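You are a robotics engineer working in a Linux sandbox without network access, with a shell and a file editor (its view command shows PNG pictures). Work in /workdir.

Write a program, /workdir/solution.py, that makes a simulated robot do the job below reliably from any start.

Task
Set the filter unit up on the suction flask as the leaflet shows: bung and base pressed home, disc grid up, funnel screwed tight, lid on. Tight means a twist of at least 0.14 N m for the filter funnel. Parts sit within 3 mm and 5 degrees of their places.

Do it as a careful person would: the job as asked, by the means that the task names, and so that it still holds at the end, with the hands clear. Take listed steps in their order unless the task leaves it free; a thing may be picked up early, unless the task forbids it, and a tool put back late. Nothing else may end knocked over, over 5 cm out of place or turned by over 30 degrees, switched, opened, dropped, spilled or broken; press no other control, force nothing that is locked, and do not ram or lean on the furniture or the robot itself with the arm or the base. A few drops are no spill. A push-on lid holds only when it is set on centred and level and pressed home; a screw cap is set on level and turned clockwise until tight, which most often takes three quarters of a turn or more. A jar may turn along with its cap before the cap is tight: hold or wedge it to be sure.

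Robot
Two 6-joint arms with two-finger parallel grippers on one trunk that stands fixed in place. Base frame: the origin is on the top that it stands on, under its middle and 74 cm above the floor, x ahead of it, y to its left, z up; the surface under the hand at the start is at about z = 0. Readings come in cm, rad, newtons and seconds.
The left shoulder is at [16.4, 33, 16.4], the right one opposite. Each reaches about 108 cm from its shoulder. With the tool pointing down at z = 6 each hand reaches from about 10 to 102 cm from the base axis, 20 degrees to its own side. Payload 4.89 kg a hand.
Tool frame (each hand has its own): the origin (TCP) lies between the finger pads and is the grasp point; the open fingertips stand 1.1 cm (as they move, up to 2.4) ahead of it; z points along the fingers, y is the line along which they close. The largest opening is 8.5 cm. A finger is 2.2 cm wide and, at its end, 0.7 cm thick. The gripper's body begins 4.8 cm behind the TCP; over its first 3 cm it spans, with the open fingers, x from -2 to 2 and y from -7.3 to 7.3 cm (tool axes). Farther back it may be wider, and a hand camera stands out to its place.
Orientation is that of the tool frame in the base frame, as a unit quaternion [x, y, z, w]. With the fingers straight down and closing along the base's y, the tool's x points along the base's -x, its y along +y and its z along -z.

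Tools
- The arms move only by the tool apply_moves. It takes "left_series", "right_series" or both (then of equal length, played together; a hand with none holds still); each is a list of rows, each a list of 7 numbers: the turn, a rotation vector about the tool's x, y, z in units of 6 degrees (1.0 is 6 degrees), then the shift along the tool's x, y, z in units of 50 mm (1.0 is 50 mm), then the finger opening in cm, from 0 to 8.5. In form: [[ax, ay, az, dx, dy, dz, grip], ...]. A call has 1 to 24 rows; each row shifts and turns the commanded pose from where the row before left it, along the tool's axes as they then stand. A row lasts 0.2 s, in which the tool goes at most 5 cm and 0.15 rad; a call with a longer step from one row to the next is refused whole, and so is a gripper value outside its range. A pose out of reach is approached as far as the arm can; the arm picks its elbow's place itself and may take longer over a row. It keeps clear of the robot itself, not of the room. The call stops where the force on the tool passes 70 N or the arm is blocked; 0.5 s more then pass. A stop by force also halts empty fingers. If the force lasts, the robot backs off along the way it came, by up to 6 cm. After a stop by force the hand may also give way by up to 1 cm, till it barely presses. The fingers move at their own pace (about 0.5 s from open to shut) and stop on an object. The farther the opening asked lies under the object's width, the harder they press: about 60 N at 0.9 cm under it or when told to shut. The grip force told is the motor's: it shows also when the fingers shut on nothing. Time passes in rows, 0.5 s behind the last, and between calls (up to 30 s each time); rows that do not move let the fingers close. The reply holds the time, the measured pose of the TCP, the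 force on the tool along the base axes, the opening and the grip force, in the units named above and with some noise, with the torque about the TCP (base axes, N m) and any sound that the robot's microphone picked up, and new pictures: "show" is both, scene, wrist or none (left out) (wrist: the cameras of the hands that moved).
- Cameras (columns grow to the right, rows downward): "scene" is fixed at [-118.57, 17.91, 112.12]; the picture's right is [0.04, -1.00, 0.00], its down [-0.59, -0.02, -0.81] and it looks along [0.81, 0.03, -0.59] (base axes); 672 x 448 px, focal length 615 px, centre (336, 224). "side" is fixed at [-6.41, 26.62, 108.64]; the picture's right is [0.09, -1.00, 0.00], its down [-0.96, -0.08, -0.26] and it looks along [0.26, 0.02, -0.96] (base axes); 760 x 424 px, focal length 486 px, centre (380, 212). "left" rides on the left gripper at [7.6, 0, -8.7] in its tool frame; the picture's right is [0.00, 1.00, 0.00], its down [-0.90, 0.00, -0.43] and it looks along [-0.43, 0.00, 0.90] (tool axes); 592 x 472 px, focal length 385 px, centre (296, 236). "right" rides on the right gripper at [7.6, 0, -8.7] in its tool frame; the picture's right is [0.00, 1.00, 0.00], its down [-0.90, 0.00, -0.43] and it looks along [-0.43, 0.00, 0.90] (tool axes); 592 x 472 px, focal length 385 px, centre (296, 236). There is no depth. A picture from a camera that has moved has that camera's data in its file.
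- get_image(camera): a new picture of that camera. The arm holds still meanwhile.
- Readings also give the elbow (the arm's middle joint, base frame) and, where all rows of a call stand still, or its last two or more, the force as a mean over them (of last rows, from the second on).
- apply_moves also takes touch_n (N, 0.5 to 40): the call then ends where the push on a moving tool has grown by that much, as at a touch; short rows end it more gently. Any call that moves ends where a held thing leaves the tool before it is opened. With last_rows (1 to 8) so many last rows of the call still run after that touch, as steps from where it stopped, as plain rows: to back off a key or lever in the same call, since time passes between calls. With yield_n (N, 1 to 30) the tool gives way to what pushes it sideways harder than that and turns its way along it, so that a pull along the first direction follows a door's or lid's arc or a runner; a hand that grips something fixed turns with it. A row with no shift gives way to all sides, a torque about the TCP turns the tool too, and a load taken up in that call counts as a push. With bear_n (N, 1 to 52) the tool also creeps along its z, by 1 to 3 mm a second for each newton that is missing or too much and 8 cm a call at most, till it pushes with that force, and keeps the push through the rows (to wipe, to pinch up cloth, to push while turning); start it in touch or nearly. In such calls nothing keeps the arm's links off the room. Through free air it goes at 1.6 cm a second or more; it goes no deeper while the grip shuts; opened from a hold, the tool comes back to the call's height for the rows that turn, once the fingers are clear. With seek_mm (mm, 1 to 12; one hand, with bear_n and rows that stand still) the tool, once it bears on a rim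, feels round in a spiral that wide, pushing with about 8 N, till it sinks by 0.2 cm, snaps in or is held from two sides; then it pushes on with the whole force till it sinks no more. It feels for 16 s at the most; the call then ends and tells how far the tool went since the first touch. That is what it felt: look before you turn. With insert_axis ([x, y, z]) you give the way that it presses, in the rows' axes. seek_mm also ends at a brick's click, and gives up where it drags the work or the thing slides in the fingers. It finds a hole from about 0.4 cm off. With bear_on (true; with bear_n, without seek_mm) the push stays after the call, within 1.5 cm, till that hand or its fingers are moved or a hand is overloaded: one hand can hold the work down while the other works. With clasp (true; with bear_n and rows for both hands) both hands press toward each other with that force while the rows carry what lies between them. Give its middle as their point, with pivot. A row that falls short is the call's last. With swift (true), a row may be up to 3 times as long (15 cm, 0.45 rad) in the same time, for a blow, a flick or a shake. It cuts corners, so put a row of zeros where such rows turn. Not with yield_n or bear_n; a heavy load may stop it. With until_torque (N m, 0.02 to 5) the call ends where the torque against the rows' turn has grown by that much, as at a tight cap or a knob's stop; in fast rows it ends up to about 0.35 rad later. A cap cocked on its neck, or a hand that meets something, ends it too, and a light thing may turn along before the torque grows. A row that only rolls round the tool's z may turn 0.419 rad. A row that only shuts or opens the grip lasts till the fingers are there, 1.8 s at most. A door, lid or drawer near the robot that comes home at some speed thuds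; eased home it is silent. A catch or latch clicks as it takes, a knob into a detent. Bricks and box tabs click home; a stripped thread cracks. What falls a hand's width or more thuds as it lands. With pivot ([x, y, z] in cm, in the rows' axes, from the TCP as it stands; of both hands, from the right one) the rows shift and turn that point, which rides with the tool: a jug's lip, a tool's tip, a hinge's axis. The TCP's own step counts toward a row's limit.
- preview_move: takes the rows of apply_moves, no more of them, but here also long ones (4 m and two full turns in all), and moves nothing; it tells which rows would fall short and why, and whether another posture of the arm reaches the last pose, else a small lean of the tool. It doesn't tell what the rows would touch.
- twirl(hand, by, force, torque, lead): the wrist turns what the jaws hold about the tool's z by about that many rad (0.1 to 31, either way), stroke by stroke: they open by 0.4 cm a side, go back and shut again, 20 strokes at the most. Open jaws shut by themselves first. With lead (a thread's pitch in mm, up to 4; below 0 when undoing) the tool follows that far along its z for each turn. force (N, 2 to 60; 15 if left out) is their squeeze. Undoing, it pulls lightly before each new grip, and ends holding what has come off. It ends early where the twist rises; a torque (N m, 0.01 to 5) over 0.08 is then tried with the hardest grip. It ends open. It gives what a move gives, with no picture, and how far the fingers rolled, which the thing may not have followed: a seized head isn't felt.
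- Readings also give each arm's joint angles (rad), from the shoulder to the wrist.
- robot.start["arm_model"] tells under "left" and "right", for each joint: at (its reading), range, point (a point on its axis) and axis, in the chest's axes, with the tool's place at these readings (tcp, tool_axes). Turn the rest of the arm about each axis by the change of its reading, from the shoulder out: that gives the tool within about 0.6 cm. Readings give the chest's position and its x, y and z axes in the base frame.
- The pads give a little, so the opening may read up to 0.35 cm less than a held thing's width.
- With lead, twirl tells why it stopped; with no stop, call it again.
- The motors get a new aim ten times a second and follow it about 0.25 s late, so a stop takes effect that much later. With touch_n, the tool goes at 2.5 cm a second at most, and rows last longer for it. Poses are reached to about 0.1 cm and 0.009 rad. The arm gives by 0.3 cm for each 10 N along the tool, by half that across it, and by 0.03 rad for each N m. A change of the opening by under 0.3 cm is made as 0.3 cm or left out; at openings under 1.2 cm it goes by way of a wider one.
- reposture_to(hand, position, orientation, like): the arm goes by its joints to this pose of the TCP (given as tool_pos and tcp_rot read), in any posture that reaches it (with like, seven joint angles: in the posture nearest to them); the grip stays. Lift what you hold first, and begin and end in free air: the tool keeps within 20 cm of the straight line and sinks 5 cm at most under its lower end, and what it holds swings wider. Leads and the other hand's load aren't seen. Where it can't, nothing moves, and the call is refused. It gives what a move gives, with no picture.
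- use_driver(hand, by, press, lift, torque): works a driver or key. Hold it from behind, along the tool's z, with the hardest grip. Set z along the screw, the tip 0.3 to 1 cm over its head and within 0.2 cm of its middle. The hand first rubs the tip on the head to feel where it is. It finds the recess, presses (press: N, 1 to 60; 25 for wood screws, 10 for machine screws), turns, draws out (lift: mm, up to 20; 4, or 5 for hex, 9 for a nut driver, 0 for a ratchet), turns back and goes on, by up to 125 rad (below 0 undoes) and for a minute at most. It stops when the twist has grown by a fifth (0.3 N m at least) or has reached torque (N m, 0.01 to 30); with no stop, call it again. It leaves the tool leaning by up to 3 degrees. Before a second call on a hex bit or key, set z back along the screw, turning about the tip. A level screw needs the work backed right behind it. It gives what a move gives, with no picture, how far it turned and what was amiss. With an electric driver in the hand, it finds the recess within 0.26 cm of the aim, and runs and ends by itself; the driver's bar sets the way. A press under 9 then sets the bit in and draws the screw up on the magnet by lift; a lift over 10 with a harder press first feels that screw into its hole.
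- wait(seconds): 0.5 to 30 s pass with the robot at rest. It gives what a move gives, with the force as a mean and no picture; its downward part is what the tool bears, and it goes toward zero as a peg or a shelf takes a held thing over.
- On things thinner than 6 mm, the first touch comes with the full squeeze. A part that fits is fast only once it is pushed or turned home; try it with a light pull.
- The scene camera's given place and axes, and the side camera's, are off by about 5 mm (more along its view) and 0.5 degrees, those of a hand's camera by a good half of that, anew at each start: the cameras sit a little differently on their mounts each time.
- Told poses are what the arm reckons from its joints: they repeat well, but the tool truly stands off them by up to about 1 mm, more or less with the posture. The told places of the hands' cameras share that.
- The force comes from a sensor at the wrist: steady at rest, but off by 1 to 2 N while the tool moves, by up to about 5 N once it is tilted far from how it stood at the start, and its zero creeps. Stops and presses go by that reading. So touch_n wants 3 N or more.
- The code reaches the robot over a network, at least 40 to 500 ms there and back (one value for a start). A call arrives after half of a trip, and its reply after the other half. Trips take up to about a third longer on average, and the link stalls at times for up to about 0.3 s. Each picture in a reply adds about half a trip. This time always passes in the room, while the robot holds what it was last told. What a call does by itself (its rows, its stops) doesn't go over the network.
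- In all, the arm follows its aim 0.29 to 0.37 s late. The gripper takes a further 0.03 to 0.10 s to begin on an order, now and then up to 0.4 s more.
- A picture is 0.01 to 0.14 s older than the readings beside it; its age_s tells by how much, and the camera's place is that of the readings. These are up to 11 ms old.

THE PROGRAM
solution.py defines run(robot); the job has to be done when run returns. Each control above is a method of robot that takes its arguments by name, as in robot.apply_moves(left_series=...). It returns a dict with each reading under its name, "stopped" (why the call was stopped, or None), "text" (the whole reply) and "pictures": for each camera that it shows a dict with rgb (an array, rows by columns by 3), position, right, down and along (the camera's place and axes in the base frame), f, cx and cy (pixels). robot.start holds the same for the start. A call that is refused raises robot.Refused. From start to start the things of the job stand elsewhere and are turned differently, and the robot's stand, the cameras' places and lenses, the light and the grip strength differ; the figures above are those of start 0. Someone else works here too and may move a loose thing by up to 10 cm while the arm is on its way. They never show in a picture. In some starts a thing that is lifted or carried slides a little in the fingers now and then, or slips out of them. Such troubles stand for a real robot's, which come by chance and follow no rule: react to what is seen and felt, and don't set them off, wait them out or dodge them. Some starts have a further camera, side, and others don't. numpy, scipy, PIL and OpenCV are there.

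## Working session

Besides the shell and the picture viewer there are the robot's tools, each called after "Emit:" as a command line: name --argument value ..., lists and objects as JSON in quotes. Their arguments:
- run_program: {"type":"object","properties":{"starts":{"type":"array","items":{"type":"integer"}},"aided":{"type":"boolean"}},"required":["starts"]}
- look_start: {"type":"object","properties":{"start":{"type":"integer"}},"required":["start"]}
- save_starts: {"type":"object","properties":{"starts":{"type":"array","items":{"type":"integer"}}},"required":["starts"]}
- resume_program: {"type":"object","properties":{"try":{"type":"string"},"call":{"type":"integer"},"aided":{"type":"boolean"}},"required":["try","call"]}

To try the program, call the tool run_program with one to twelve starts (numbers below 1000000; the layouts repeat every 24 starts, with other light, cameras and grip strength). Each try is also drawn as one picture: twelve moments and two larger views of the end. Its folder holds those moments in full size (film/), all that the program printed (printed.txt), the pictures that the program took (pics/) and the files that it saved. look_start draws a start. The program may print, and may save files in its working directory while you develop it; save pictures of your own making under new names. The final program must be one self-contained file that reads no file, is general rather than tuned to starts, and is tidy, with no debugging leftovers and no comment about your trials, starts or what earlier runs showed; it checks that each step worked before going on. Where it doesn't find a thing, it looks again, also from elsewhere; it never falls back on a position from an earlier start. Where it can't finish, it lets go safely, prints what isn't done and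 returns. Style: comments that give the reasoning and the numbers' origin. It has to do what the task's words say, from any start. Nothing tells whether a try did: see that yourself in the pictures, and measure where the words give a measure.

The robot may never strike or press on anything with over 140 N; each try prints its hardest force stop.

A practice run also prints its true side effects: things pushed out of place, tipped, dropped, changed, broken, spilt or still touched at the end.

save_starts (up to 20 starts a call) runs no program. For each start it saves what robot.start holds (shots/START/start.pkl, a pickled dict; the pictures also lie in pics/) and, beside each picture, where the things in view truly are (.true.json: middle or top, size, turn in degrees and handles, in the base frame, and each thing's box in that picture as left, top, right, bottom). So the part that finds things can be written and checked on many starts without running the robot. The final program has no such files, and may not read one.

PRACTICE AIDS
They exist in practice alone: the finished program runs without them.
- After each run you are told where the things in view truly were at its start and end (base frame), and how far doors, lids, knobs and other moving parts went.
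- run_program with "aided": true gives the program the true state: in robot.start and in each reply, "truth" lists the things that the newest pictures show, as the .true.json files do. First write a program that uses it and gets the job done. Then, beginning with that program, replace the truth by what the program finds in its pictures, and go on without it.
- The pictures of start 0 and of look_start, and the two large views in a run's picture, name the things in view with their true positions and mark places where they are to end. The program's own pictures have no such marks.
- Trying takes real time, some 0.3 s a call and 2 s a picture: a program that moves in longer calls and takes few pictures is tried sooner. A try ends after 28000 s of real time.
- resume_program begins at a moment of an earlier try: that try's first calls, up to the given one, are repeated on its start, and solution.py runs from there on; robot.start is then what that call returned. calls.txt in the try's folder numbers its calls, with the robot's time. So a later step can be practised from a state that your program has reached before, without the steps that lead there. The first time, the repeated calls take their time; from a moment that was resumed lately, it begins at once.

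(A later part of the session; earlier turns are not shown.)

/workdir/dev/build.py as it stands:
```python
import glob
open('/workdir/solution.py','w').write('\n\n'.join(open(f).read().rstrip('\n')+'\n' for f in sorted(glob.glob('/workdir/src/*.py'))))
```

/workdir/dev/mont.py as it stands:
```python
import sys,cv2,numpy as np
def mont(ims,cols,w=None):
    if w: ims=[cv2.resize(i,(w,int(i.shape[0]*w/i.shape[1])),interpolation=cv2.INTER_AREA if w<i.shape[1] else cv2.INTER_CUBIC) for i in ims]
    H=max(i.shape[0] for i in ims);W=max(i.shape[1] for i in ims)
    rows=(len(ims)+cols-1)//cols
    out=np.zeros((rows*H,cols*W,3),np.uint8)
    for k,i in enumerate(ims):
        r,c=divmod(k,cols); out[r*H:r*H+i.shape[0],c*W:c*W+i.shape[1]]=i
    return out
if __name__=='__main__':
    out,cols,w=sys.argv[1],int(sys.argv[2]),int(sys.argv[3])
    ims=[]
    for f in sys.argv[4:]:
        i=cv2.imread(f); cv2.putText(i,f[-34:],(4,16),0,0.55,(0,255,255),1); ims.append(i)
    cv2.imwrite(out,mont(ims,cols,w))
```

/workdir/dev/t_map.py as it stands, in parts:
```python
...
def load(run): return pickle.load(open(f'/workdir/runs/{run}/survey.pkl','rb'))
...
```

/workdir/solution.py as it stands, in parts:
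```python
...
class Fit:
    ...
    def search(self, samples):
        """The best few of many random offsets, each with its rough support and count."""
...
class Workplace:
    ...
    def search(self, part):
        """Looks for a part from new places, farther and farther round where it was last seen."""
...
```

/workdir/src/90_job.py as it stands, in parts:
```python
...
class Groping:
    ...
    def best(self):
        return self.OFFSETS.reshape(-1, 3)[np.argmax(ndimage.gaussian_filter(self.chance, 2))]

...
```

Emit:
run_program --starts '[164,116,172,184,174,175,187,166,167,168]' --aided true

```text
start 164: the program ran to its end; ended at 638 s after 315 calls; force stops 0; side effects: none; picture: runs/072_start164/film.png
truly, at the start (base frame, cm): suction flask middle [62.6, 25.6, 5.5], turned 54.0 degrees; filter disc middle [60.0, 37.8, 0.5], turned -69.0 degrees; funnel lid middle [75.8, 52.9, 1.3], turned -11.0 degrees; silicone bung middle [76.4, 39.5, 1.4], turned 77.0 degrees; filter base middle [42.7, 36.9, 2.8], turned -86.0 degrees; filter funnel middle [49.4, 44.2, 2.8], turned 139.0 degrees; filter leaflet middle [32.3, 62.7, 13.3], turned 42.0 degrees; stem holder middle [37.8, 23.7, 1.8], turned 45.0 degrees
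truly, at the end (base frame, cm): suction flask middle [62.8, 26.0, 5.5], turned 55.0 degrees; filter disc middle [62.6, 25.8, 15.9], turned -88.0 degrees; funnel lid middle [62.7, 25.8, 23.3], turned -25.0 degrees; silicone bung middle [62.6, 25.8, 11.1], turned 60.0 degrees; filter base middle [62.6, 25.8, 11.7], turned 119.0 degrees; filter funnel middle [62.6, 25.8, 18.7], turned -118.0 degrees
The filter unit is set up.
stack 6 calls 315 real 1221 cpu 152 MB 314

start 116: the program ran to its end; ended at 608 s after 284 calls; force stops 0; side effects: none; picture: runs/072_start116/film.png
truly, at the start (base frame, cm): suction flask middle [62.6, 25.6, 5.5], turned 54.0 degrees; filter disc middle [60.0, 37.8, 0.5], turned -69.0 degrees; funnel lid middle [75.8, 52.9, 1.3], turned -11.0 degrees; silicone bung middle [76.4, 39.5, 1.4], turned 77.0 degrees; filter base middle [42.7, 36.9, 2.8], turned -86.0 degrees; filter funnel middle [49.4, 44.2, 2.8], turned 139.0 degrees; filter leaflet middle [32.3, 62.7, 13.3], turned 42.0 degrees; stem holder middle [37.8, 23.7, 1.8], turned 45.0 degrees
truly, at the end (base frame, cm): suction flask middle [63.0, 25.6, 5.5], turned 10.0 degrees; filter disc middle [62.8, 25.5, 15.9], turned -138.0 degrees; funnel lid middle [62.9, 25.6, 23.3], turned -26.0 degrees; silicone bung middle [62.8, 25.6, 11.1], turned 12.0 degrees; filter base middle [62.8, 25.6, 11.7], turned 36.0 degrees; filter funnel middle [62.8, 25.6, 18.7], turned -145.0 degrees
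The filter unit is set up.
stack 6 calls 284 real 1179 cpu 128 MB 313

start 172: the program ran to its end; ended at 537 s after 281 calls; force stops 0; side effects: none; picture: runs/072_start172/film.png
truly, at the start (base frame, cm): suction flask middle [69.6, 62.3, 5.5], turned -127.0 degrees; filter disc middle [52.0, 51.8, 0.5], turned 40.0 degrees; funnel lid middle [65.7, 28.3, 1.3], turned -75.0 degrees; silicone bung middle [63.7, 44.4, 1.4], turned -69.0 degrees; filter base middle [55.4, 17.6, 2.8], turned -116.0 degrees; filter funnel middle [37.8, 38.8, 2.8], turned -20.0 degrees; filter leaflet middle [38.3, 69.3, 13.3], turned 41.0 degrees
truly, at the end (base frame, cm): suction flask middle [69.7, 62.2, 5.5], turned -156.0 degrees; filter disc middle [69.9, 62.3, 15.9], turned -15.0 degrees; funnel lid middle [70.0, 62.3, 23.3], turned -46.0 degrees; silicone bung middle [69.9, 62.3, 11.1], turned -91.0 degrees; filter base middle [69.9, 62.3, 11.7], turned -131.0 degrees; filter funnel middle [69.9, 62.3, 18.7], turned 52.0 degrees
The filter unit is set up.
stack 6 calls 281 real 1138 cpu 132 MB 322

start 184: the program ran to its end; ended at 686 s after 317 calls; force stops 0; side effects: none; picture: runs/072_start184/film.png
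truly, at the start (base frame, cm): suction flask middle [54.8, 21.5, 5.5], turned -94.0 degrees; filter disc middle [38.4, 36.9, 0.5], turned 116.0 degrees; funnel lid middle [72.1, 25.6, 1.3], turned 118.0 degrees; silicone bung middle [47.1, 40.0, 1.4], turned 21.0 degrees; filter base middle [40.2, 46.5, 2.8], turned -74.0 degrees; filter funnel middle [63.9, 36.0, 2.8], turned -41.0 degrees; filter leaflet middle [37.5, 71.9, 13.3], turned 54.0 degrees; green oxygen sensor middle [83.8, 68.3, 4.3], turned 45.0 degrees
truly, at the end (base frame, cm): suction flask middle [54.6, 21.5, 5.5], turned -129.0 degrees; filter disc middle [54.8, 21.7, 15.9], turned 125.0 degrees; funnel lid middle [54.7, 21.6, 23.3], turned 120.0 degrees; silicone bung middle [54.8, 21.7, 11.1], turned -40.0 degrees; filter base middle [54.8, 21.7, 11.7], turned 153.0 degrees; filter funnel middle [54.8, 21.7, 18.7], turned 63.0 degrees
The filter unit is set up.
stack 6 calls 317 real 1348 cpu 177 MB 383

start 174: the program ran to its end; ended at 647 s after 306 calls; force stops 0; side effects: none; picture: runs/072_start174/film.png
truly, at the start (base frame, cm): suction flask middle [50.8, -24.7, 5.5], turned -121.0 degrees; filter disc middle [58.3, -46.6, 0.5], turned 161.0 degrees; funnel lid middle [42.7, -37.9, 1.3], turned 84.0 degrees; silicone bung middle [38.6, -18.6, 1.4], turned 143.0 degrees; filter base middle [60.3, -33.1, 2.8], turned -140.0 degrees; filter funnel middle [47.0, -12.5, 2.8], turned -32.0 degrees; filter leaflet middle [38.3, -70.0, 13.3], turned 130.0 degrees; stem holder middle [68.2, -54.1, 1.8], turned 135.0 degrees; green oxygen sensor middle [23.6, -8.1, 4.3], turned 135.0 degrees
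truly, at the end (base frame, cm): suction flask middle [51.3, -24.9, 5.5], turned -155.0 degrees; filter disc middle [51.6, -24.8, 15.9], turned -140.0 degrees; funnel lid middle [51.5, -24.7, 23.3], turned 114.0 degrees; silicone bung middle [51.5, -24.8, 11.1], turned 31.0 degrees; filter base middle [51.5, -24.8, 11.7], turned -1.0 degrees; filter funnel middle [51.5, -24.8, 18.7], turned -102.0 degrees
The filter unit is set up.
stack 6 calls 306 real 1346 cpu 154 MB 348

start 175: the program ran to its end; ended at 785 s after 376 calls; force stops 0; side effects: none; picture: runs/072_start175/film.png
truly, at the start (base frame, cm): suction flask middle [37.5, -35.9, 5.5], turned 121.0 degrees; filter disc middle [71.3, -41.8, 0.5], turned 89.0 degrees; funnel lid middle [51.9, -15.2, 1.3], turned 151.0 degrees; silicone bung middle [57.7, -23.2, 1.4], turned -166.0 degrees; filter base middle [55.9, -52.0, 2.8], turned -108.0 degrees; filter funnel middle [41.8, -49.4, 2.8], turned 24.0 degrees; stem holder middle [68.2, -54.1, 1.8], turned 135.0 degrees; filter leaflet middle [30.6, -69.0, 13.3], turned 133.0 degrees; green oxygen sensor middle [23.6, -8.1, 4.3], turned 135.0 degrees; blue acidity sensor middle [21.1, -5.5, 4.3], turned 135.0 degrees; yellow turbidity sensor middle [18.5, -3.0, 4.3], turned 135.0 degrees; red conductivity sensor middle [16.0, -0.4, 4.3], turned 135.0 degrees; wiper shaft middle [13.4, 2.1, 5.5], turned 135.0 degrees; sensor holder middle [17.0, -1.4, 2.5], turned 135.0 degrees; wiper brush middle [10.1, 5.4, 4.0], turned 135.0 degrees
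truly, at the end (base frame, cm): suction flask middle [40.9, -38.0, 5.5], turned 114.0 degrees; filter disc middle [41.0, -38.2, 15.9], turned 119.0 degrees; funnel lid middle [41.0, -38.3, 23.3], turned 150.0 degrees; silicone bung middle [41.0, -38.2, 11.1], turned -117.0 degrees; filter base middle [41.0, -38.2, 11.7], turned -122.0 degrees; filter funnel middle [41.0, -38.2, 18.7], turned -167.0 degrees
Trouble with the disc: it slipped out of the fingers.
The filter unit is set up.
stack 6 calls 376 real 1467 cpu 209 MB 350

start 187: the program ran to its end; ended at 617 s after 295 calls; force stops 1, the hardest at 70 N; side effects: none; picture: runs/072_start187/film.png
truly, at the start (base frame, cm): suction flask middle [51.6, -51.1, 5.5], turned -179.0 degrees; filter disc middle [71.7, -34.5, 0.5], turned -79.0 degrees; funnel lid middle [25.5, -22.8, 1.3], turned 61.0 degrees; silicone bung middle [45.3, -12.6, 1.4], turned 11.0 degrees; filter base middle [62.4, -29.9, 2.8], turned 179.0 degrees; filter funnel middle [40.8, -34.8, 2.8], turned 165.0 degrees; green oxygen sensor middle [23.6, -8.1, 4.3], turned 135.0 degrees; filter leaflet middle [32.9, -61.4, 13.3], turned 133.0 degrees; blue acidity sensor middle [21.1, -5.5, 4.3], turned 135.0 degrees; stem holder middle [68.2, -54.1, 1.8], turned 135.0 degrees; yellow turbidity sensor middle [18.5, -3.0, 4.3], turned 135.0 degrees; red conductivity sensor middle [16.0, -0.4, 4.3], turned 135.0 degrees; wiper shaft middle [13.4, 2.1, 5.5], turned 135.0 degrees; sensor holder middle [17.0, -1.4, 2.5], turned 135.0 degrees; wiper brush middle [10.1, 5.4, 4.0], turned 135.0 degrees
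truly, at the end (base frame, cm): suction flask middle [52.0, -51.2, 5.5], turned 169.0 degrees; filter disc middle [52.2, -51.2, 15.9], turned -117.0 degrees; funnel lid middle [52.1, -51.2, 23.3], turned -119.0 degrees; silicone bung middle [52.2, -51.2, 11.1], turned -175.0 degrees; filter base middle [52.2, -51.2, 11.7], turned 7.0 degrees; filter funnel middle [52.2, -51.2, 18.7], turned 146.0 degrees
The filter unit is set up.
stack 6 calls 295 real 1249 cpu 135 MB 347

start 166: the program ran to its end; ended at 636 s after 307 calls; force stops 0; side effects: none; picture: runs/072_start166/film.png
truly, at the start (base frame, cm): suction flask middle [32.5, -29.6, 5.5], turned -165.0 degrees; filter disc middle [14.0, -29.6, 0.5], turned 80.0 degrees; funnel lid middle [29.0, -48.0, 1.3], turned 23.0 degrees; silicone bung middle [14.0, -19.1, 1.4], turned 126.0 degrees; filter base middle [26.6, -6.2, 2.8], turned 160.0 degrees; filter funnel middle [49.3, -35.0, 2.8], turned -140.0 degrees; filter leaflet middle [50.1, -2.2, 13.3], turned -55.0 degrees; stem holder middle [9.5, -9.5, 1.8], turned -45.0 degrees
truly, at the end (base frame, cm): suction flask middle [32.6, -29.2, 5.5], turned 171.0 degrees; funnel lid middle [32.8, -29.3, 23.3], turned 179.0 degrees; silicone bung middle [32.8, -29.3, 11.1], turned 114.0 degrees; filter base middle [32.8, -29.3, 11.7], turned 32.0 degrees; filter funnel middle [32.8, -29.3, 18.7], turned -143.0 degrees
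The filter unit is set up.
stack 6 calls 307 real 1299 cpu 165 MB 371

start 167: the program ran to its end; ended at 651 s after 301 calls; force stops 0; side effects: none; picture: runs/072_start167/film.png
truly, at the start (base frame, cm): suction flask middle [38.7, -33.3, 5.5], turned -107.0 degrees; filter disc middle [40.3, -50.9, 0.5], turned -42.0 degrees; funnel lid middle [49.5, -42.7, 1.3], turned 125.0 degrees; silicone bung middle [59.5, -42.8, 1.4], turned -47.0 degrees; filter base middle [20.5, -44.3, 2.8], turned -150.0 degrees; filter funnel middle [46.6, -59.8, 2.8], turned -168.0 degrees; filter leaflet middle [43.4, -7.5, 13.3], turned -47.0 degrees; green oxygen sensor middle [57.7, -66.2, 4.3], turned -45.0 degrees; blue acidity sensor middle [60.3, -68.7, 4.3], turned -45.0 degrees; yellow turbidity sensor middle [62.8, -71.3, 4.3], turned -45.0 degrees; red conductivity sensor middle [65.4, -73.8, 4.3], turned -45.0 degrees; wiper shaft middle [67.9, -76.4, 5.5], turned -45.0 degrees
truly, at the end (base frame, cm): suction flask middle [38.5, -33.3, 5.5], turned -133.0 degrees; filter disc middle [38.7, -33.1, 15.9], turned -55.0 degrees; funnel lid middle [38.5, -33.1, 23.3], turned 139.0 degrees; silicone bung middle [38.6, -33.1, 11.1], turned -49.0 degrees; filter base middle [38.6, -33.1, 11.7], turned -143.0 degrees; filter funnel middle [38.6, -33.1, 18.7], turned 37.0 degrees
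The filter unit is set up.
stack 6 calls 301 real 1240 cpu 126 MB 324

start 168: the program ran to its end; ended at 732 s after 338 calls; force stops 0; side effects: none; picture: runs/072_start168/film.png
truly, at the start (base frame, cm): suction flask middle [23.6, 10.6, 5.5], turned 142.0 degrees; filter disc middle [3.7, -13.1, 0.5], turned 114.0 degrees; funnel lid middle [6.6, 10.3, 1.3], turned -42.0 degrees; silicone bung middle [-7.3, 11.2, 1.4], turned -85.0 degrees; filter base middle [11.2, 25.2, 2.8], turned 159.0 degrees; filter funnel middle [16.0, 1.0, 2.8], turned -71.0 degrees; filter leaflet middle [36.9, -7.1, 13.3], turned -145.0 degrees; stem holder middle [25.8, 25.8, 1.8], turned -135.0 degrees; scrap tray middle [55.9, 61.5, 1.4], turned -135.0 degrees
truly, at the end (base frame, cm): suction flask middle [24.1, 10.3, 5.5], turned 111.0 degrees; filter disc middle [24.2, 10.0, 15.9], turned 117.0 degrees; funnel lid middle [24.2, 10.0, 23.3], turned -12.0 degrees; silicone bung middle [24.2, 10.0, 11.1], turned -61.0 degrees; filter base middle [24.2, 10.0, 11.7], turned -11.0 degrees; filter funnel middle [24.2, 10.0, 18.7], turned 34.0 degrees
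The filter unit is set up.
stack 6 calls 338 real 1406 cpu 166 MB 320
```

```bash
cd /workdir; grep -l "leant\|blocked" runs/07[0-2]*/log.txt; dev/sm.sh 072_start175 072_start187 072_start184; python3 dev/build.py; wc -l solution.py; awk 'length>120{print FILENAME": "FNR": "length}' solution.py; python3 -m pyflakes solution.py 2>&1 | head; python3 - <<'E'
import ast,re,collections
s=open('/workdir/solution.py').read(); t=ast.parse(s)
names=[n.name for n in ast.walk(t) if isinstance(n,(ast.FunctionDef,ast.ClassDef))]+[x.id for n in t.body if isinstance(n,ast.Assign) for tg in n.targets for x in ast.walk(tg) if isinstance(x,ast.Name)]+[n.attr for n in ast.walk(t) if isinstance(n,ast.Attribute) and isinstance(n.ctx,ast.Store)]
print([n for n in set(names) if len(re.findall(r'\b'+n+r'\b',s))<2])
print([l.strip() for l in s.split('\n') if re.search(r'#.*\b(start|starts|trial|run|runs|tried|layout)\b',l)])
E
cat src/00_head.py; sed -n 1,30p src/10_geometry.py
```

```text
runs/071_start164/log.txt
== 072_start175
@0 r-15 r-0 bu@9.82 snap @131 r60 snap ba@7.68 @170 r-0 SLIP @183 S:di found204 t180/180 r120 di@2.08 r-60 di@0.02 r-0 di@ @272 r90 fu@3.33 r30 fu@15.28 r-0 t T T @343 r30 li@21.97
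== 072_start187
@0 r45 bu@10.01 snap @125 r45 ba@7.78 snap @163 !!, 'st 7: the force on the tool passed its limit at 70 N (the readings  @166 r-0 di@15.43 @196 r-90 fu@15.28m1 r-0 t T T @253 lose:li found262 t0/0 r30 li@21.98
== 072_start184
@0 lose:bu l-0 bu@9.72 snap @126 l135 ba@2.81 l45 ba@7.78 snap @186 l-30 di@ l-0 di@15.57 @234 l45 fu@15.18 l-0 t T T @284 l-0 li@21.92
2725 solution.py
python3.13: No module named pyflakes
[]
['# The arms. Link lengths and joint ranges are those of robot.start["arm_model"].', '# A real edge gives a run of points; a mismatch stands alone.', '# The longest run of neighbouring ways is the arc through which the hand can roll.']
"""Sets the filter unit up on the suction flask: bung, base, disc, funnel, lid.

The hand cameras first map the bench and find the parts, by fitting their
outlines to edges in the pictures. Each part is then taken with a hold from
which it can reach its seat (by way of the bench, if it has to be turned over
or passed to the other hand), lined up by eye and let down by touch. Bung and
base are pressed till they snap, and the funnel is turned till it withstands
the twist. Every step is checked. After a setback the hands are freed, what is
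lost is looked for, and the step is begun anew.
"""
import collections
import contextlib
import copy
import functools
import itertools

import cv2
import numpy as np
from scipy import ndimage
from scipy.spatial.transform import Rotation

# ---------------------------------------------------------------------------
# Geometry. Lengths are in cm, angles in rad, poses are 4 x 4 matrices.
# ---------------------------------------------------------------------------

X, Y, Z = np.eye(3)
HANDS = ("left", "right")
OTHER = {"left": "right", "right": "left"}
DEG = np.pi / 180


class Setback(Exception):
    """A step did not work out; it may be tried again from a fresh look."""


class Blocked(Setback):
    """The arm met something where the way was thought to be free."""


class Slipped(Setback):
```

```bash
cd /workdir; head -3 solution.py; grep -c "open(\|pickle\|harness" solution.py; cp solution.py v/solution_073.py
```

```text
"""Sets the filter unit up on the suction flask: bung, base, disc, funnel, lid.

The hand cameras first map the bench and find the parts, by fitting their
0
```

Emit:
run_program --starts '[1008,1009,1010,1011,1012,1013,1014,1015]'

```text
start 1008: the program ran to its end; ended at 641 s after 319 calls; force stops 0; side effects: none; picture: runs/073_start1008/film.png
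truly, at the start (base frame, cm): suction flask middle [23.6, 10.6, 5.5], turned 142.0 degrees; filter disc middle [3.7, -13.1, 0.5], turned 114.0 degrees; funnel lid middle [6.6, 10.3, 1.3], turned -42.0 degrees; silicone bung middle [-7.3, 11.2, 1.4], turned -85.0 degrees; filter base middle [11.2, 25.2, 2.8], turned 159.0 degrees; filter funnel middle [16.0, 1.0, 2.8], turned -71.0 degrees; filter leaflet middle [36.9, -7.1, 13.3], turned -145.0 degrees; scrap tray middle [55.9, 61.5, 1.4], turned -135.0 degrees; stem holder middle [25.8, 25.8, 1.8], turned -135.0 degrees; new plate middle [53.7, 79.2, 0.5], turned -135.0 degrees
truly, at the end (base frame, cm): suction flask middle [24.3, 10.2, 5.5], turned 121.0 degrees; filter disc middle [24.4, 10.0, 15.9], turned 5.0 degrees; funnel lid middle [24.5, 10.0, 23.3], turned -4.0 degrees; silicone bung middle [24.4, 10.0, 11.1], turned -47.0 degrees; filter base middle [24.4, 10.0, 11.7], turned 20.0 degrees; filter funnel middle [24.4, 10.0, 18.7], turned -150.0 degrees
The filter unit is set up.

start 1009: the program ran to its end; ended at 636 s after 311 calls; force stops 0; side effects: none; picture: runs/073_start1009/film.png
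truly, at the start (base frame, cm): suction flask middle [26.1, 20.6, 5.5], turned -11.0 degrees; filter disc middle [36.3, 42.4, 0.5], turned 43.0 degrees; funnel lid middle [13.6, 10.9, 1.3], turned -54.0 degrees; silicone bung middle [22.3, 1.2, 1.4], turned 24.0 degrees; filter base middle [11.5, 20.7, 2.8], turned -24.0 degrees; filter funnel middle [36.6, 24.6, 2.8], turned 80.0 degrees; filter leaflet middle [58.9, 25.9, 13.3], turned -98.0 degrees; stem holder middle [25.0, 51.5, 1.8], turned -90.0 degrees; sensor holder middle [24.0, -22.0, 2.5], turned -90.0 degrees
truly, at the end (base frame, cm): suction flask middle [26.9, 21.0, 5.5], turned -22.0 degrees; funnel lid middle [26.8, 21.1, 23.3], turned -69.0 degrees; silicone bung middle [26.7, 21.1, 11.1], turned 9.0 degrees; filter base middle [26.7, 21.1, 11.7], turned -39.0 degrees; filter funnel middle [26.7, 21.1, 18.7], turned 111.0 degrees; stem holder middle [25.0, 51.5, 1.8], turned -90.0 degrees
The filter unit is set up.

start 1010: the program ran to its end; ended at 626 s after 303 calls; force stops 0; side effects: none; picture: runs/073_start1010/film.png
truly, at the start (base frame, cm): suction flask middle [24.7, -33.2, 5.5], turned 147.0 degrees; filter disc middle [42.6, -35.7, 0.5], turned 37.0 degrees; funnel lid middle [53.1, -32.6, 1.3], turned 41.0 degrees; silicone bung middle [20.3, -20.6, 1.4], turned -45.0 degrees; filter base middle [34.1, -15.5, 2.8], turned 6.0 degrees; filter funnel middle [35.5, -58.4, 2.8], turned -15.0 degrees; filter leaflet middle [52.8, -4.3, 13.3], turned -53.0 degrees; green oxygen sensor middle [57.7, -59.1, 4.3], turned -45.0 degrees; blue acidity sensor middle [60.3, -61.6, 4.3], turned -45.0 degrees; stem holder middle [13.1, -13.1, 1.8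], turned -45.0 degrees; yellow turbidity sensor middle [62.8, -64.2, 4.3], turned -45.0 degrees; red conductivity sensor middle [65.4, -66.7, 4.3], turned -45.0 degrees
truly, at the end (base frame, cm): suction flask middle [24.8, -33.0, 5.5], turned 145.0 degrees; filter disc middle [24.9, -33.1, 15.9], turned 23.0 degrees; funnel lid middle [25.0, -33.2, 23.3], turned 38.0 degrees; silicone bung middle [25.0, -33.1, 11.1], turned -98.0 degrees; filter base middle [25.0, -33.1, 11.7], turned 77.0 degrees; filter funnel middle [25.0, -33.1, 18.7], turned -46.0 degrees
The filter unit is set up.

start 1011: the program ran to its end; ended at 698 s after 358 calls; force stops 0; side effects: none; picture: runs/073_start1011/film.png
truly, at the start (base frame, cm): suction flask middle [69.9, -37.9, 5.5], turned -39.0 degrees; filter disc middle [39.2, -41.0, 0.5], turned 97.0 degrees; funnel lid middle [15.1, -24.3, 1.3], turned 51.0 degrees; silicone bung middle [45.7, -35.4, 1.4], turned -127.0 degrees; filter base middle [54.9, -24.1, 2.8], turned 128.0 degrees; filter funnel middle [32.3, -29.3, 2.8], turned -99.0 degrees; filter leaflet middle [32.8, -63.1, 13.3], turned 133.0 degrees; stem holder middle [61.2, -47.0, 1.8], turned 135.0 degrees
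truly, at the end (base frame, cm): suction flask middle [69.5, -37.8, 5.5], turned -38.0 degrees; filter disc middle [69.3, -37.6, 15.9], turned 86.0 degrees; funnel lid middle [69.2, -37.6, 23.3], turned -84.0 degrees; silicone bung middle [69.3, -37.6, 11.1], turned -146.0 degrees; filter base middle [69.3, -37.6, 11.7], turned 57.0 degrees; filter funnel middle [69.3, -37.6, 18.7], turned -9.0 degrees
The filter unit is set up.

start 1012: the program ran to its end; ended at 756 s after 386 calls; force stops 0; side effects: none; picture: runs/073_start1012/film.png
truly, at the start (base frame, cm): suction flask middle [69.6, 62.3, 5.5], turned -127.0 degrees; filter disc middle [52.0, 51.8, 0.5], turned 40.0 degrees; funnel lid middle [65.7, 28.3, 1.3], turned -75.0 degrees; silicone bung middle [63.7, 44.4, 1.4], turned -69.0 degrees; filter base middle [55.4, 17.6, 2.8], turned -116.0 degrees; filter funnel middle [37.8, 38.8, 2.8], turned -20.0 degrees; filter leaflet middle [38.3, 69.3, 13.3], turned 41.0 degrees; stem holder middle [37.8, 23.7, 1.8], turned 45.0 degrees
truly, at the end (base frame, cm): suction flask middle [69.9, 62.2, 5.5], turned -142.0 degrees; filter disc middle [70.1, 62.3, 15.9], turned 3.0 degrees; funnel lid middle [70.2, 62.3, 23.3], turned -45.0 degrees; silicone bung middle [70.1, 62.3, 11.1], turned -76.0 degrees; filter base middle [70.1, 62.3, 11.7], turned -115.0 degrees; filter funnel middle [70.1, 62.3, 18.7], turned 36.0 degrees
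Trouble with the funnel: it slipped out of the fingers.
Trouble with the funnel: it slipped out of the fingers.
The filter unit is set up.

start 1013: the program ran to its end; ended at 737 s after 372 calls; force stops 0; side effects: none; picture: runs/073_start1013/film.png
truly, at the start (base frame, cm): suction flask middle [51.9, -53.0, 5.5], turned -25.0 degrees; filter disc middle [66.7, -26.6, 0.5], turned 110.0 degrees; funnel lid middle [26.0, -25.4, 1.3], turned -165.0 degrees; silicone bung middle [41.1, -21.3, 1.4], turned -152.0 degrees; filter base middle [58.1, -39.1, 2.8], turned 55.0 degrees; filter funnel middle [32.4, -34.6, 2.8], turned 44.0 degrees; green oxygen sensor middle [23.6, -8.1, 4.3], turned 135.0 degrees; blue acidity sensor middle [21.1, -5.5, 4.3], turned 135.0 degrees; yellow turbidity sensor middle [18.5, -3.0, 4.3], turned 135.0 degrees; filter leaflet middle [32.7, -60.5, 13.3], turned 132.0 degrees; red conductivity sensor middle [16.0, -0.4, 4.3], turned 135.0 degrees; wiper shaft middle [13.4, 2.1, 5.5], turned 135.0 degrees; sensor holder middle [17.0, -1.4, 2.5], turned 135.0 degrees; wiper brush middle [10.1, 5.4, 4.0], turned 135.0 degrees
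truly, at the end (base frame, cm): suction flask middle [47.9, -46.4, 5.5], turned -38.0 degrees; filter disc middle [47.7, -46.3, 15.9], turned -117.0 degrees; funnel lid middle [47.8, -46.3, 23.3], turned -1.0 degrees; silicone bung middle [47.8, -46.3, 11.1], turned -107.0 degrees; filter base middle [47.8, -46.3, 11.7], turned 145.0 degrees; filter funnel middle [47.8, -46.3, 18.7], turned -96.0 degrees
Trouble with the lid: it slipped out of the fingers.
The filter unit is set up.

start 1014: the program ran to its end; ended at 740 s after 325 calls; force stops 0; side effects: none; picture: runs/073_start1014/film.png
truly, at the start (base frame, cm): suction flask middle [50.8, -24.7, 5.5], turned -121.0 degrees; filter disc middle [58.3, -46.6, 0.5], turned 161.0 degrees; funnel lid middle [42.7, -37.9, 1.3], turned 84.0 degrees; silicone bung middle [38.6, -18.6, 1.4], turned 143.0 degrees; filter base middle [60.3, -33.1, 2.8], turned -140.0 degrees; filter funnel middle [47.0, -12.5, 2.8], turned -32.0 degrees; filter leaflet middle [38.3, -70.0, 13.3], turned 130.0 degrees; green oxygen sensor middle [23.6, -8.1, 4.3], turned 135.0 degrees; blue acidity sensor middle [21.1, -5.5, 4.3], turned 135.0 degrees; stem holder middle [68.2, -54.1, 1.8], turned 135.0 degrees; yellow turbidity sensor middle [18.5, -3.0, 4.3], turned 135.0 degrees; red conductivity sensor middle [16.0, -0.4, 4.3], turned 135.0 degrees; wiper shaft middle [13.4, 2.1, 5.5], turned 135.0 degrees; sensor holder middle [17.0, -1.4, 2.5], turned 135.0 degrees
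truly, at the end (base frame, cm): suction flask middle [51.1, -24.6, 5.5], turned -137.0 degrees; filter disc middle [51.3, -24.5, 15.9], turned 66.0 degrees; funnel lid middle [51.2, -24.4, 23.3], turned 53.0 degrees; silicone bung middle [51.3, -24.4, 11.1], turned 96.0 degrees; filter base middle [51.3, -24.4, 11.7], turned -112.0 degrees; filter funnel middle [51.3, -24.4, 18.7], turned 158.0 degrees
Trouble with the disc: the fingers did not get hold of it.
The filter unit is set up.

start 1015: the program ran to its end; ended at 647 s after 333 calls; force stops 0; side effects: none; picture: runs/073_start1015/film.png
truly, at the start (base frame, cm): suction flask middle [37.5, -35.9, 5.5], turned 121.0 degrees; filter disc middle [71.3, -41.8, 0.5], turned 89.0 degrees; funnel lid middle [51.9, -15.2, 1.3], turned 151.0 degrees; silicone bung middle [57.7, -23.2, 1.4], turned -166.0 degrees; filter base middle [55.9, -52.0, 2.8], turned -108.0 degrees; filter funnel middle [41.9, -49.4, 2.8], turned 24.0 degrees; filter leaflet middle [30.6, -69.0, 13.3], turned 133.0 degrees; green oxygen sensor middle [23.6, -8.1, 4.3], turned 135.0 degrees; blue acidity sensor middle [21.1, -5.5, 4.3], turned 135.0 degrees; yellow turbidity sensor middle [18.5, -3.0, 4.3], turned 135.0 degrees; stem holder middle [68.2, -54.1, 1.8], turned 135.0 degrees; red conductivity sensor middle [16.0, -0.4, 4.3], turned 135.0 degrees; wiper shaft middle [13.4, 2.1, 5.5], turned 135.0 degrees; sensor holder middle [17.0, -1.4, 2.5], turned 135.0 degrees
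truly, at the end (base frame, cm): suction flask middle [31.9, -28.0, 5.5], turned 94.0 degrees; filter disc middle [31.9, -28.3, 15.9], turned -29.0 degrees; funnel lid middle [32.0, -28.2, 23.3], turned 166.0 degrees; silicone bung middle [31.9, -28.3, 11.1], turned 145.0 degrees; filter base middle [31.9, -28.3, 11.7], turned -117.0 degrees; filter funnel middle [31.9, -28.3, 18.7], turned 78.0 degrees
Trouble with the bung: the flask is not where it was seen.
Trouble with the bung: the flask is not where it was seen.
The filter unit is set up.
```

```bash
cd /workdir; ls runs/073_start1009 runs/073_start1009/film; cat runs/073_start1009/printed.txt | head -5; cat > dev/t_disc.py <<'E'
# for each run: the hand picture that shows the seated disc best
import sys,glob,json,cv2,numpy as np
from mont import mont
ims=[]
for a in sys.argv[1:]:
    run,x,y=a.split(','); p=np.array([float(x),float(y),16.3]); best=(-1,None)
    for f in sorted(glob.glob(f'/workdir/runs/*_start{run}/pics/*.json'))[-40:]:
        if not f.endswith(('left.json','right.json')): continue
        c=json.load(open(f)); d=p-c['position']; z=d@c['along']
        if not 8<z<35: continue
        u,v=int(c['cx']+c['f']*(d@c['right'])/z),int(c['cy']+c['f']*(d@c['down'])/z); r=int(c['f']*4/z)
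        im=cv2.imread(f[:-4]+'png')
        if not(r<u<592-r and r<v<472-r): continue
        im=cv2.resize(im[v-r:v+r,u-r:u+r],(200,200),interpolation=cv2.INTER_CUBIC); m=im[70:130,70:130]
        h=cv2.cvtColor(im,cv2.COLOR_BGR2HSV); orange=((h[...,0]<30)&(h[...,1]>100)).mean()
        s=np.median(np.abs(cv2.Laplacian(m.min(2).astype(np.float32),-1,ksize=5)))*(orange>.05)
        if s>best[0]: best=s,im
    cv2.putText(best[1],run,(3,15),0,.5,(0,0,255)); ims.append(best[1])
cv2.imwrite('/workdir/v/discs.png',mont(ims,8))
E
cd dev; python3 t_disc.py 1008,24.4,10 1009,26.7,21.1 1010,25,-33.1 1011,69.3,-37.6 1012,70.1,62.3 1013,47.8,-46.3 1014,51.3,-24.4 1015,31.9,-28.3
```

```text
runs/073_start1009:
calls.txt
film
film.png
pics
printed.txt
solution.py

runs/073_start1009/film:
00_0s.png
01_24s.png
02_65s.png
03_91s.png
04_130s.png
05_159s.png
06_228s.png
07_284s.png
08_362s.png
09_424s.png
10_528s.png
11_636s.png
The filter unit is set up.
```

View /workdir/v/discs.png

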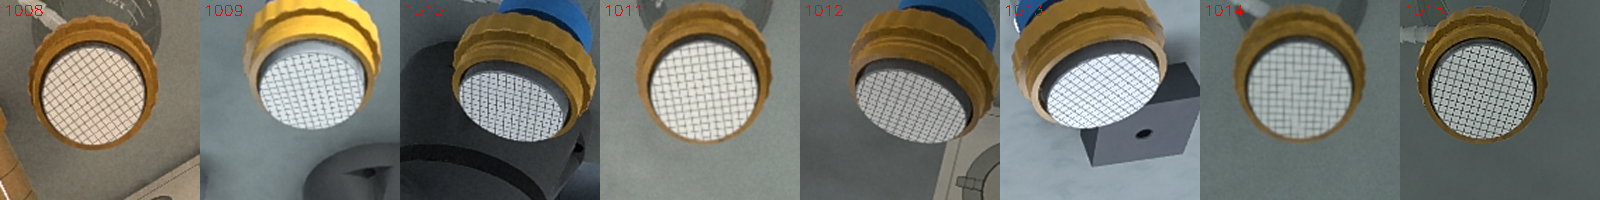

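View /workdir/runs/073_start1009/film.png

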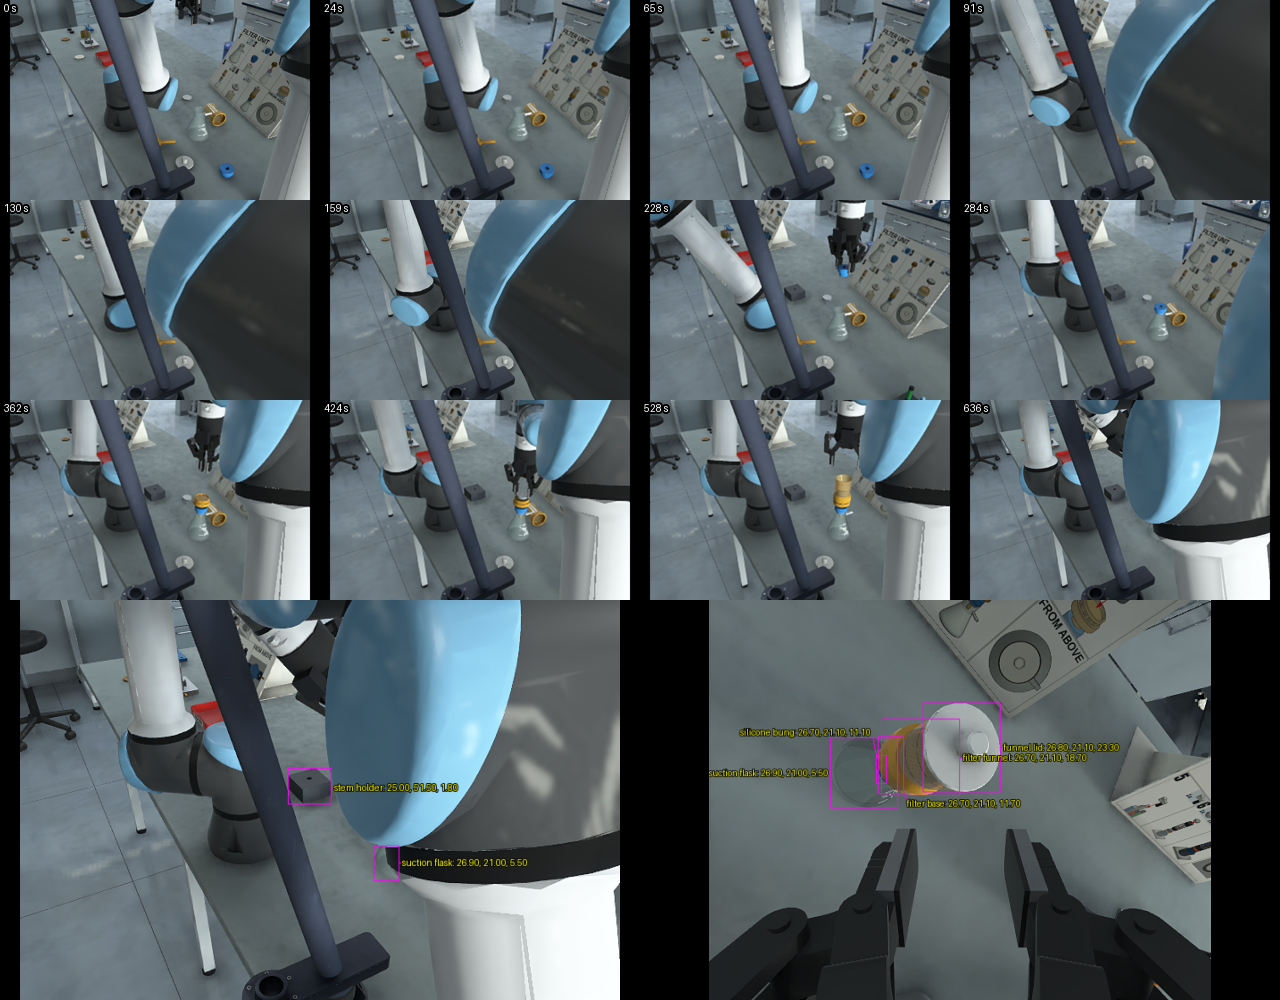

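```bash
cd /workdir && cmp solution.py v/solution_073.py && echo same && wc -l solution.py && free -m && df -h . | tail -1
```

```text
same
2725 solution.py
               total        used        free      shared  buff/cache   available
Mem:            3984         332        3638          13         275        3652
Swap:              0           0           0
/dev/vda        252G   46G   36G  57% /
```

Emit:
run_program --starts '[1016,1017,1018,1019,1020,1021,1022,1023]'

```text
start 1016: the program ran to its end; ended at 753 s after 360 calls; force stops 0; side effects: none; picture: runs/074_start1016/film.png
truly, at the start (base frame, cm): suction flask middle [20.6, -32.4, 5.5], turned -45.0 degrees; filter disc middle [-2.9, -23.8, 0.5], turned -111.0 degrees; funnel lid middle [44.2, -48.1, 1.3], turned -85.0 degrees; silicone bung middle [10.2, -26.3, 1.4], turned 23.0 degrees; filter base middle [17.4, -14.7, 2.8], turned -144.0 degrees; filter funnel middle [25.7, -50.7, 2.8], turned -175.0 degrees; filter leaflet middle [39.2, -6.4, 13.3], turned -55.0 degrees; green oxygen sensor middle [50.6, -59.1, 4.3], turned -45.0 degrees; blue acidity sensor middle [53.2, -61.6, 4.3], turned -45.0 degrees
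truly, at the end (base frame, cm): suction flask middle [24.0, -29.0, 5.5], turned -63.0 degrees; filter disc middle [23.9, -28.7, 15.9], turned 147.0 degrees; funnel lid middle [24.0, -28.8, 23.3], turned -116.0 degrees; silicone bung middle [23.9, -28.8, 11.1], turned -5.0 degrees; filter base middle [23.9, -28.8, 11.7], turned 57.0 degrees; filter funnel middle [23.9, -28.8, 18.7], turned -93.0 degrees
The filter unit is set up.

start 1017: the program ran to its end; ended at 619 s after 324 calls; force stops 1, the hardest at 70 N; side effects: none; picture: runs/074_start1017/film.png
truly, at the start (base frame, cm): suction flask middle [38.8, -27.0, 5.5], turned -143.0 degrees; filter disc middle [24.4, -21.8, 0.5], turned 85.0 degrees; funnel lid middle [20.5, -38.6, 1.3], turned -18.0 degrees; silicone bung middle [39.4, -42.6, 1.4], turned 98.0 degrees; filter base middle [25.9, -4.8, 2.8], turned 110.0 degrees; filter funnel middle [29.6, -58.5, 2.8], turned -108.0 degrees; green oxygen sensor middle [61.2, -62.6, 4.3], turned -45.0 degrees; filter leaflet middle [51.2, -4.1, 13.3], turned -52.0 degrees
truly, at the end (base frame, cm): suction flask middle [38.8, -26.8, 5.5], turned -144.0 degrees; filter disc middle [39.0, -26.7, 15.9], turned -168.0 degrees; funnel lid middle [38.9, -26.7, 23.3], turned 147.0 degrees; silicone bung middle [39.0, -26.7, 11.1], turned 124.0 degrees; filter base middle [39.0, -26.7, 11.7], turned 142.0 degrees; filter funnel middle [39.0, -26.7, 18.7], turned 82.0 degrees
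The filter unit is set up.

start 1018: the program ran to its end; ended at 1023 s after 531 calls; force stops 1, the hardest at 84 N; side effects: none; picture: runs/074_start1018/film.png
truly, at the start (base frame, cm): suction flask middle [33.8, -25.5, 5.5], turned 101.0 degrees; filter disc middle [18.9, -46.8, 0.5], turned -43.0 degrees; funnel lid middle [39.4, -56.1, 1.3], turned -169.0 degrees; silicone bung middle [12.3, -30.8, 1.4], turned -78.0 degrees; filter base middle [22.0, -13.0, 2.8], turned -52.0 degrees; filter funnel middle [25.7, -34.9, 2.8], turned 15.0 degrees
truly, at the end (base frame, cm): suction flask middle [34.8, -25.4, 5.5], turned 86.0 degrees; filter disc middle [34.8, -25.6, 15.9], turned 64.0 degrees; funnel lid middle [34.8, -25.7, 23.3], turned -50.0 degrees; silicone bung middle [34.8, -25.7, 11.1], turned -21.0 degrees; filter base middle [34.8, -25.7, 11.7], turned -101.0 degrees; filter funnel middle [34.8, -25.7, 18.7], turned 65.0 degrees
Trouble with the bung: the flask stands where no hand can work on it.
Trouble with the bung: the arm fell short of its aim.
The filter unit is set up.

start 1019: the program ran to its end; ended at 587 s after 297 calls; force stops 0; side effects: none; picture: runs/074_start1019/film.png
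truly, at the start (base frame, cm): suction flask middle [49.8, -54.0, 5.5], turned -105.0 degrees; filter disc middle [41.3, -24.4, 0.5], turned -22.0 degrees; funnel lid middle [34.6, -32.5, 1.3], turned 74.0 degrees; silicone bung middle [28.6, -14.7, 1.4], turned 3.0 degrees; filter base middle [72.7, -42.7, 4.7], turned 169.0 degrees; filter funnel middle [50.3, -32.8, 2.8], turned 175.0 degrees; filter leaflet middle [30.6, -64.5, 13.3], turned 127.0 degrees; green oxygen sensor middle [23.6, -8.1, 4.3], turned 135.0 degrees; stem holder middle [72.7, -42.7, 1.8], turned 169.0 degrees; blue acidity sensor middle [21.1, -5.5, 4.3], turned 135.0 degrees
truly, at the end (base frame, cm): suction flask middle [49.7, -54.0, 5.5], turned -108.0 degrees; filter disc middle [49.8, -53.8, 15.9], turned -79.0 degrees; funnel lid middle [49.7, -53.8, 23.3], turned 44.0 degrees; silicone bung middle [49.8, -53.8, 11.1], turned 144.0 degrees; filter base middle [49.8, -53.8, 11.7], turned 173.0 degrees; filter funnel middle [49.8, -53.8, 18.7], turned -73.0 degrees
The filter unit is set up.

start 1020: the program ran to its end; ended at 656 s after 339 calls; force stops 0; side effects: none; picture: runs/074_start1020/film.png
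truly, at the start (base frame, cm): suction flask middle [30.4, -20.1, 5.5], turned -45.0 degrees; filter disc middle [25.3, -12.5, 0.5], turned 162.0 degrees; funnel lid middle [28.6, -35.9, 1.3], turned -135.0 degrees; silicone bung middle [33.6, -57.5, 1.4], turned 0.0 degrees; filter base middle [14.7, -16.8, 2.8], turned 51.0 degrees; filter funnel middle [17.5, -28.7, 2.8], turned -24.0 degrees; filter leaflet middle [53.9, -12.6, 13.3], turned -28.0 degrees; green oxygen sensor middle [54.2, -55.6, 4.3], turned -45.0 degrees; blue acidity sensor middle [56.7, -58.1, 4.3], turned -45.0 degrees; yellow turbidity sensor middle [59.3, -60.7, 4.3], turned -45.0 degrees; red conductivity sensor middle [61.8, -63.2, 4.3], turned -45.0 degrees; wiper shaft middle [64.4, -65.7, 5.5], turned -45.0 degrees; sensor holder middle [60.8, -62.2, 2.5], turned -45.0 degrees
truly, at the end (base frame, cm): suction flask middle [30.3, -20.3, 5.5], turned -59.0 degrees; filter disc middle [30.2, -20.0, 15.9], turned 120.0 degrees; funnel lid middle [30.2, -20.1, 23.3], turned 16.0 degrees; silicone bung middle [30.2, -20.1, 11.1], turned 70.0 degrees; filter base middle [30.2, -20.1, 11.7], turned -96.0 degrees; filter funnel middle [30.2, -20.1, 18.7], turned 146.0 degrees
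The filter unit is set up.

start 1021: the program ran to its end; ended at 785 s after 357 calls; force stops 0; side effects: none; picture: runs/074_start1021/film.png
truly, at the start (base frame, cm): suction flask middle [37.0, -44.4, 5.5], turned 44.0 degrees; filter disc middle [23.5, -28.3, 0.5], turned 132.0 degrees; funnel lid middle [34.0, -26.7, 1.3], turned 43.0 degrees; silicone bung middle [52.8, -43.4, 1.4], turned 22.0 degrees; filter base middle [21.3, -40.1, 2.8], turned -20.0 degrees; filter funnel middle [14.7, -52.8, 2.8], turned -138.0 degrees
truly, at the end (base frame, cm): suction flask middle [37.3, -44.3, 5.5], turned 19.0 degrees; filter disc middle [37.2, -44.3, 15.9], turned -141.0 degrees; funnel lid middle [37.2, -44.4, 23.3], turned 0.0 degrees; silicone bung middle [37.1, -44.4, 11.1], turned -39.0 degrees; filter base middle [37.1, -44.4, 11.7], turned -4.0 degrees; filter funnel middle [37.1, -44.4, 18.7], turned 61.0 degrees
Trouble with the disc: it slipped out of the fingers.
The filter unit is set up.

start 1022: the program ran to its end; ended at 718 s after 311 calls; force stops 0; side effects: none; picture: runs/074_start1022/film.png
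truly, at the start (base frame, cm): suction flask middle [20.1, 14.7, 5.5], turned -98.0 degrees; filter disc middle [19.5, 4.8, 0.5], turned 83.0 degrees; funnel lid middle [39.5, 10.2, 1.3], turned 24.0 degrees; silicone bung middle [9.9, 16.9, 1.4], turned -62.0 degrees; filter base middle [39.0, 26.5, 2.8], turned 93.0 degrees; filter funnel middle [13.7, 27.2, 2.8], turned -148.0 degrees; filter leaflet middle [58.0, 23.0, 13.3], turned -81.0 degrees
truly, at the end (base frame, cm): suction flask middle [20.2, 14.2, 5.5], turned -135.0 degrees; filter disc middle [20.4, 14.3, 15.9], turned 48.0 degrees; funnel lid middle [20.4, 14.3, 23.3], turned -5.0 degrees; silicone bung middle [20.4, 14.4, 11.1], turned -106.0 degrees; filter base middle [20.4, 14.4, 11.7], turned -165.0 degrees; filter funnel middle [20.4, 14.4, 18.7], turned 25.0 degrees
The filter unit is set up.

start 1023: the program ran to its end; ended at 1057 s after 431 calls; force stops 0; side effects: none; picture: runs/074_start1023/film.png
truly, at the start (base frame, cm): suction flask middle [25.6, 22.4, 5.5], turned -163.0 degrees; filter disc middle [27.3, 42.9, 0.5], turned -61.0 degrees; funnel lid middle [26.9, -2.9, 1.3], turned -87.0 degrees; silicone bung middle [26.7, 31.7, 1.4], turned 3.0 degrees; filter base middle [13.9, 18.8, 2.8], turned 60.0 degrees; filter funnel middle [37.8, 35.6, 2.8], turned -57.0 degrees; green oxygen sensor middle [24.0, -12.6, 4.3], turned -90.0 degrees; filter leaflet middle [58.8, 28.2, 13.3], turned -87.0 degrees; scrap tray middle [21.0, 98.0, 1.4], turned -90.0 degrees; stem holder middle [25.0, 51.5, 1.8], turned -90.0 degrees; sensor holder middle [24.0, -22.0, 2.5], turned -90.0 degrees
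truly, at the end (base frame, cm): suction flask middle [26.2, 22.9, 5.5], turned 167.0 degrees; filter disc middle [26.4, 22.8, 15.9], turned -64.0 degrees; funnel lid middle [26.6, 22.8, 23.3], turned -73.0 degrees; silicone bung middle [26.5, 22.8, 11.1], turned -34.0 degrees; filter base middle [26.5, 22.8, 11.7], turned -112.0 degrees; filter funnel middle [26.5, 22.8, 18.7], turned 19.0 degrees
Trouble with the base: it is no longer in the fingers.
Trouble with the disc: it slipped out of the fingers.
The filter unit is set up.
```

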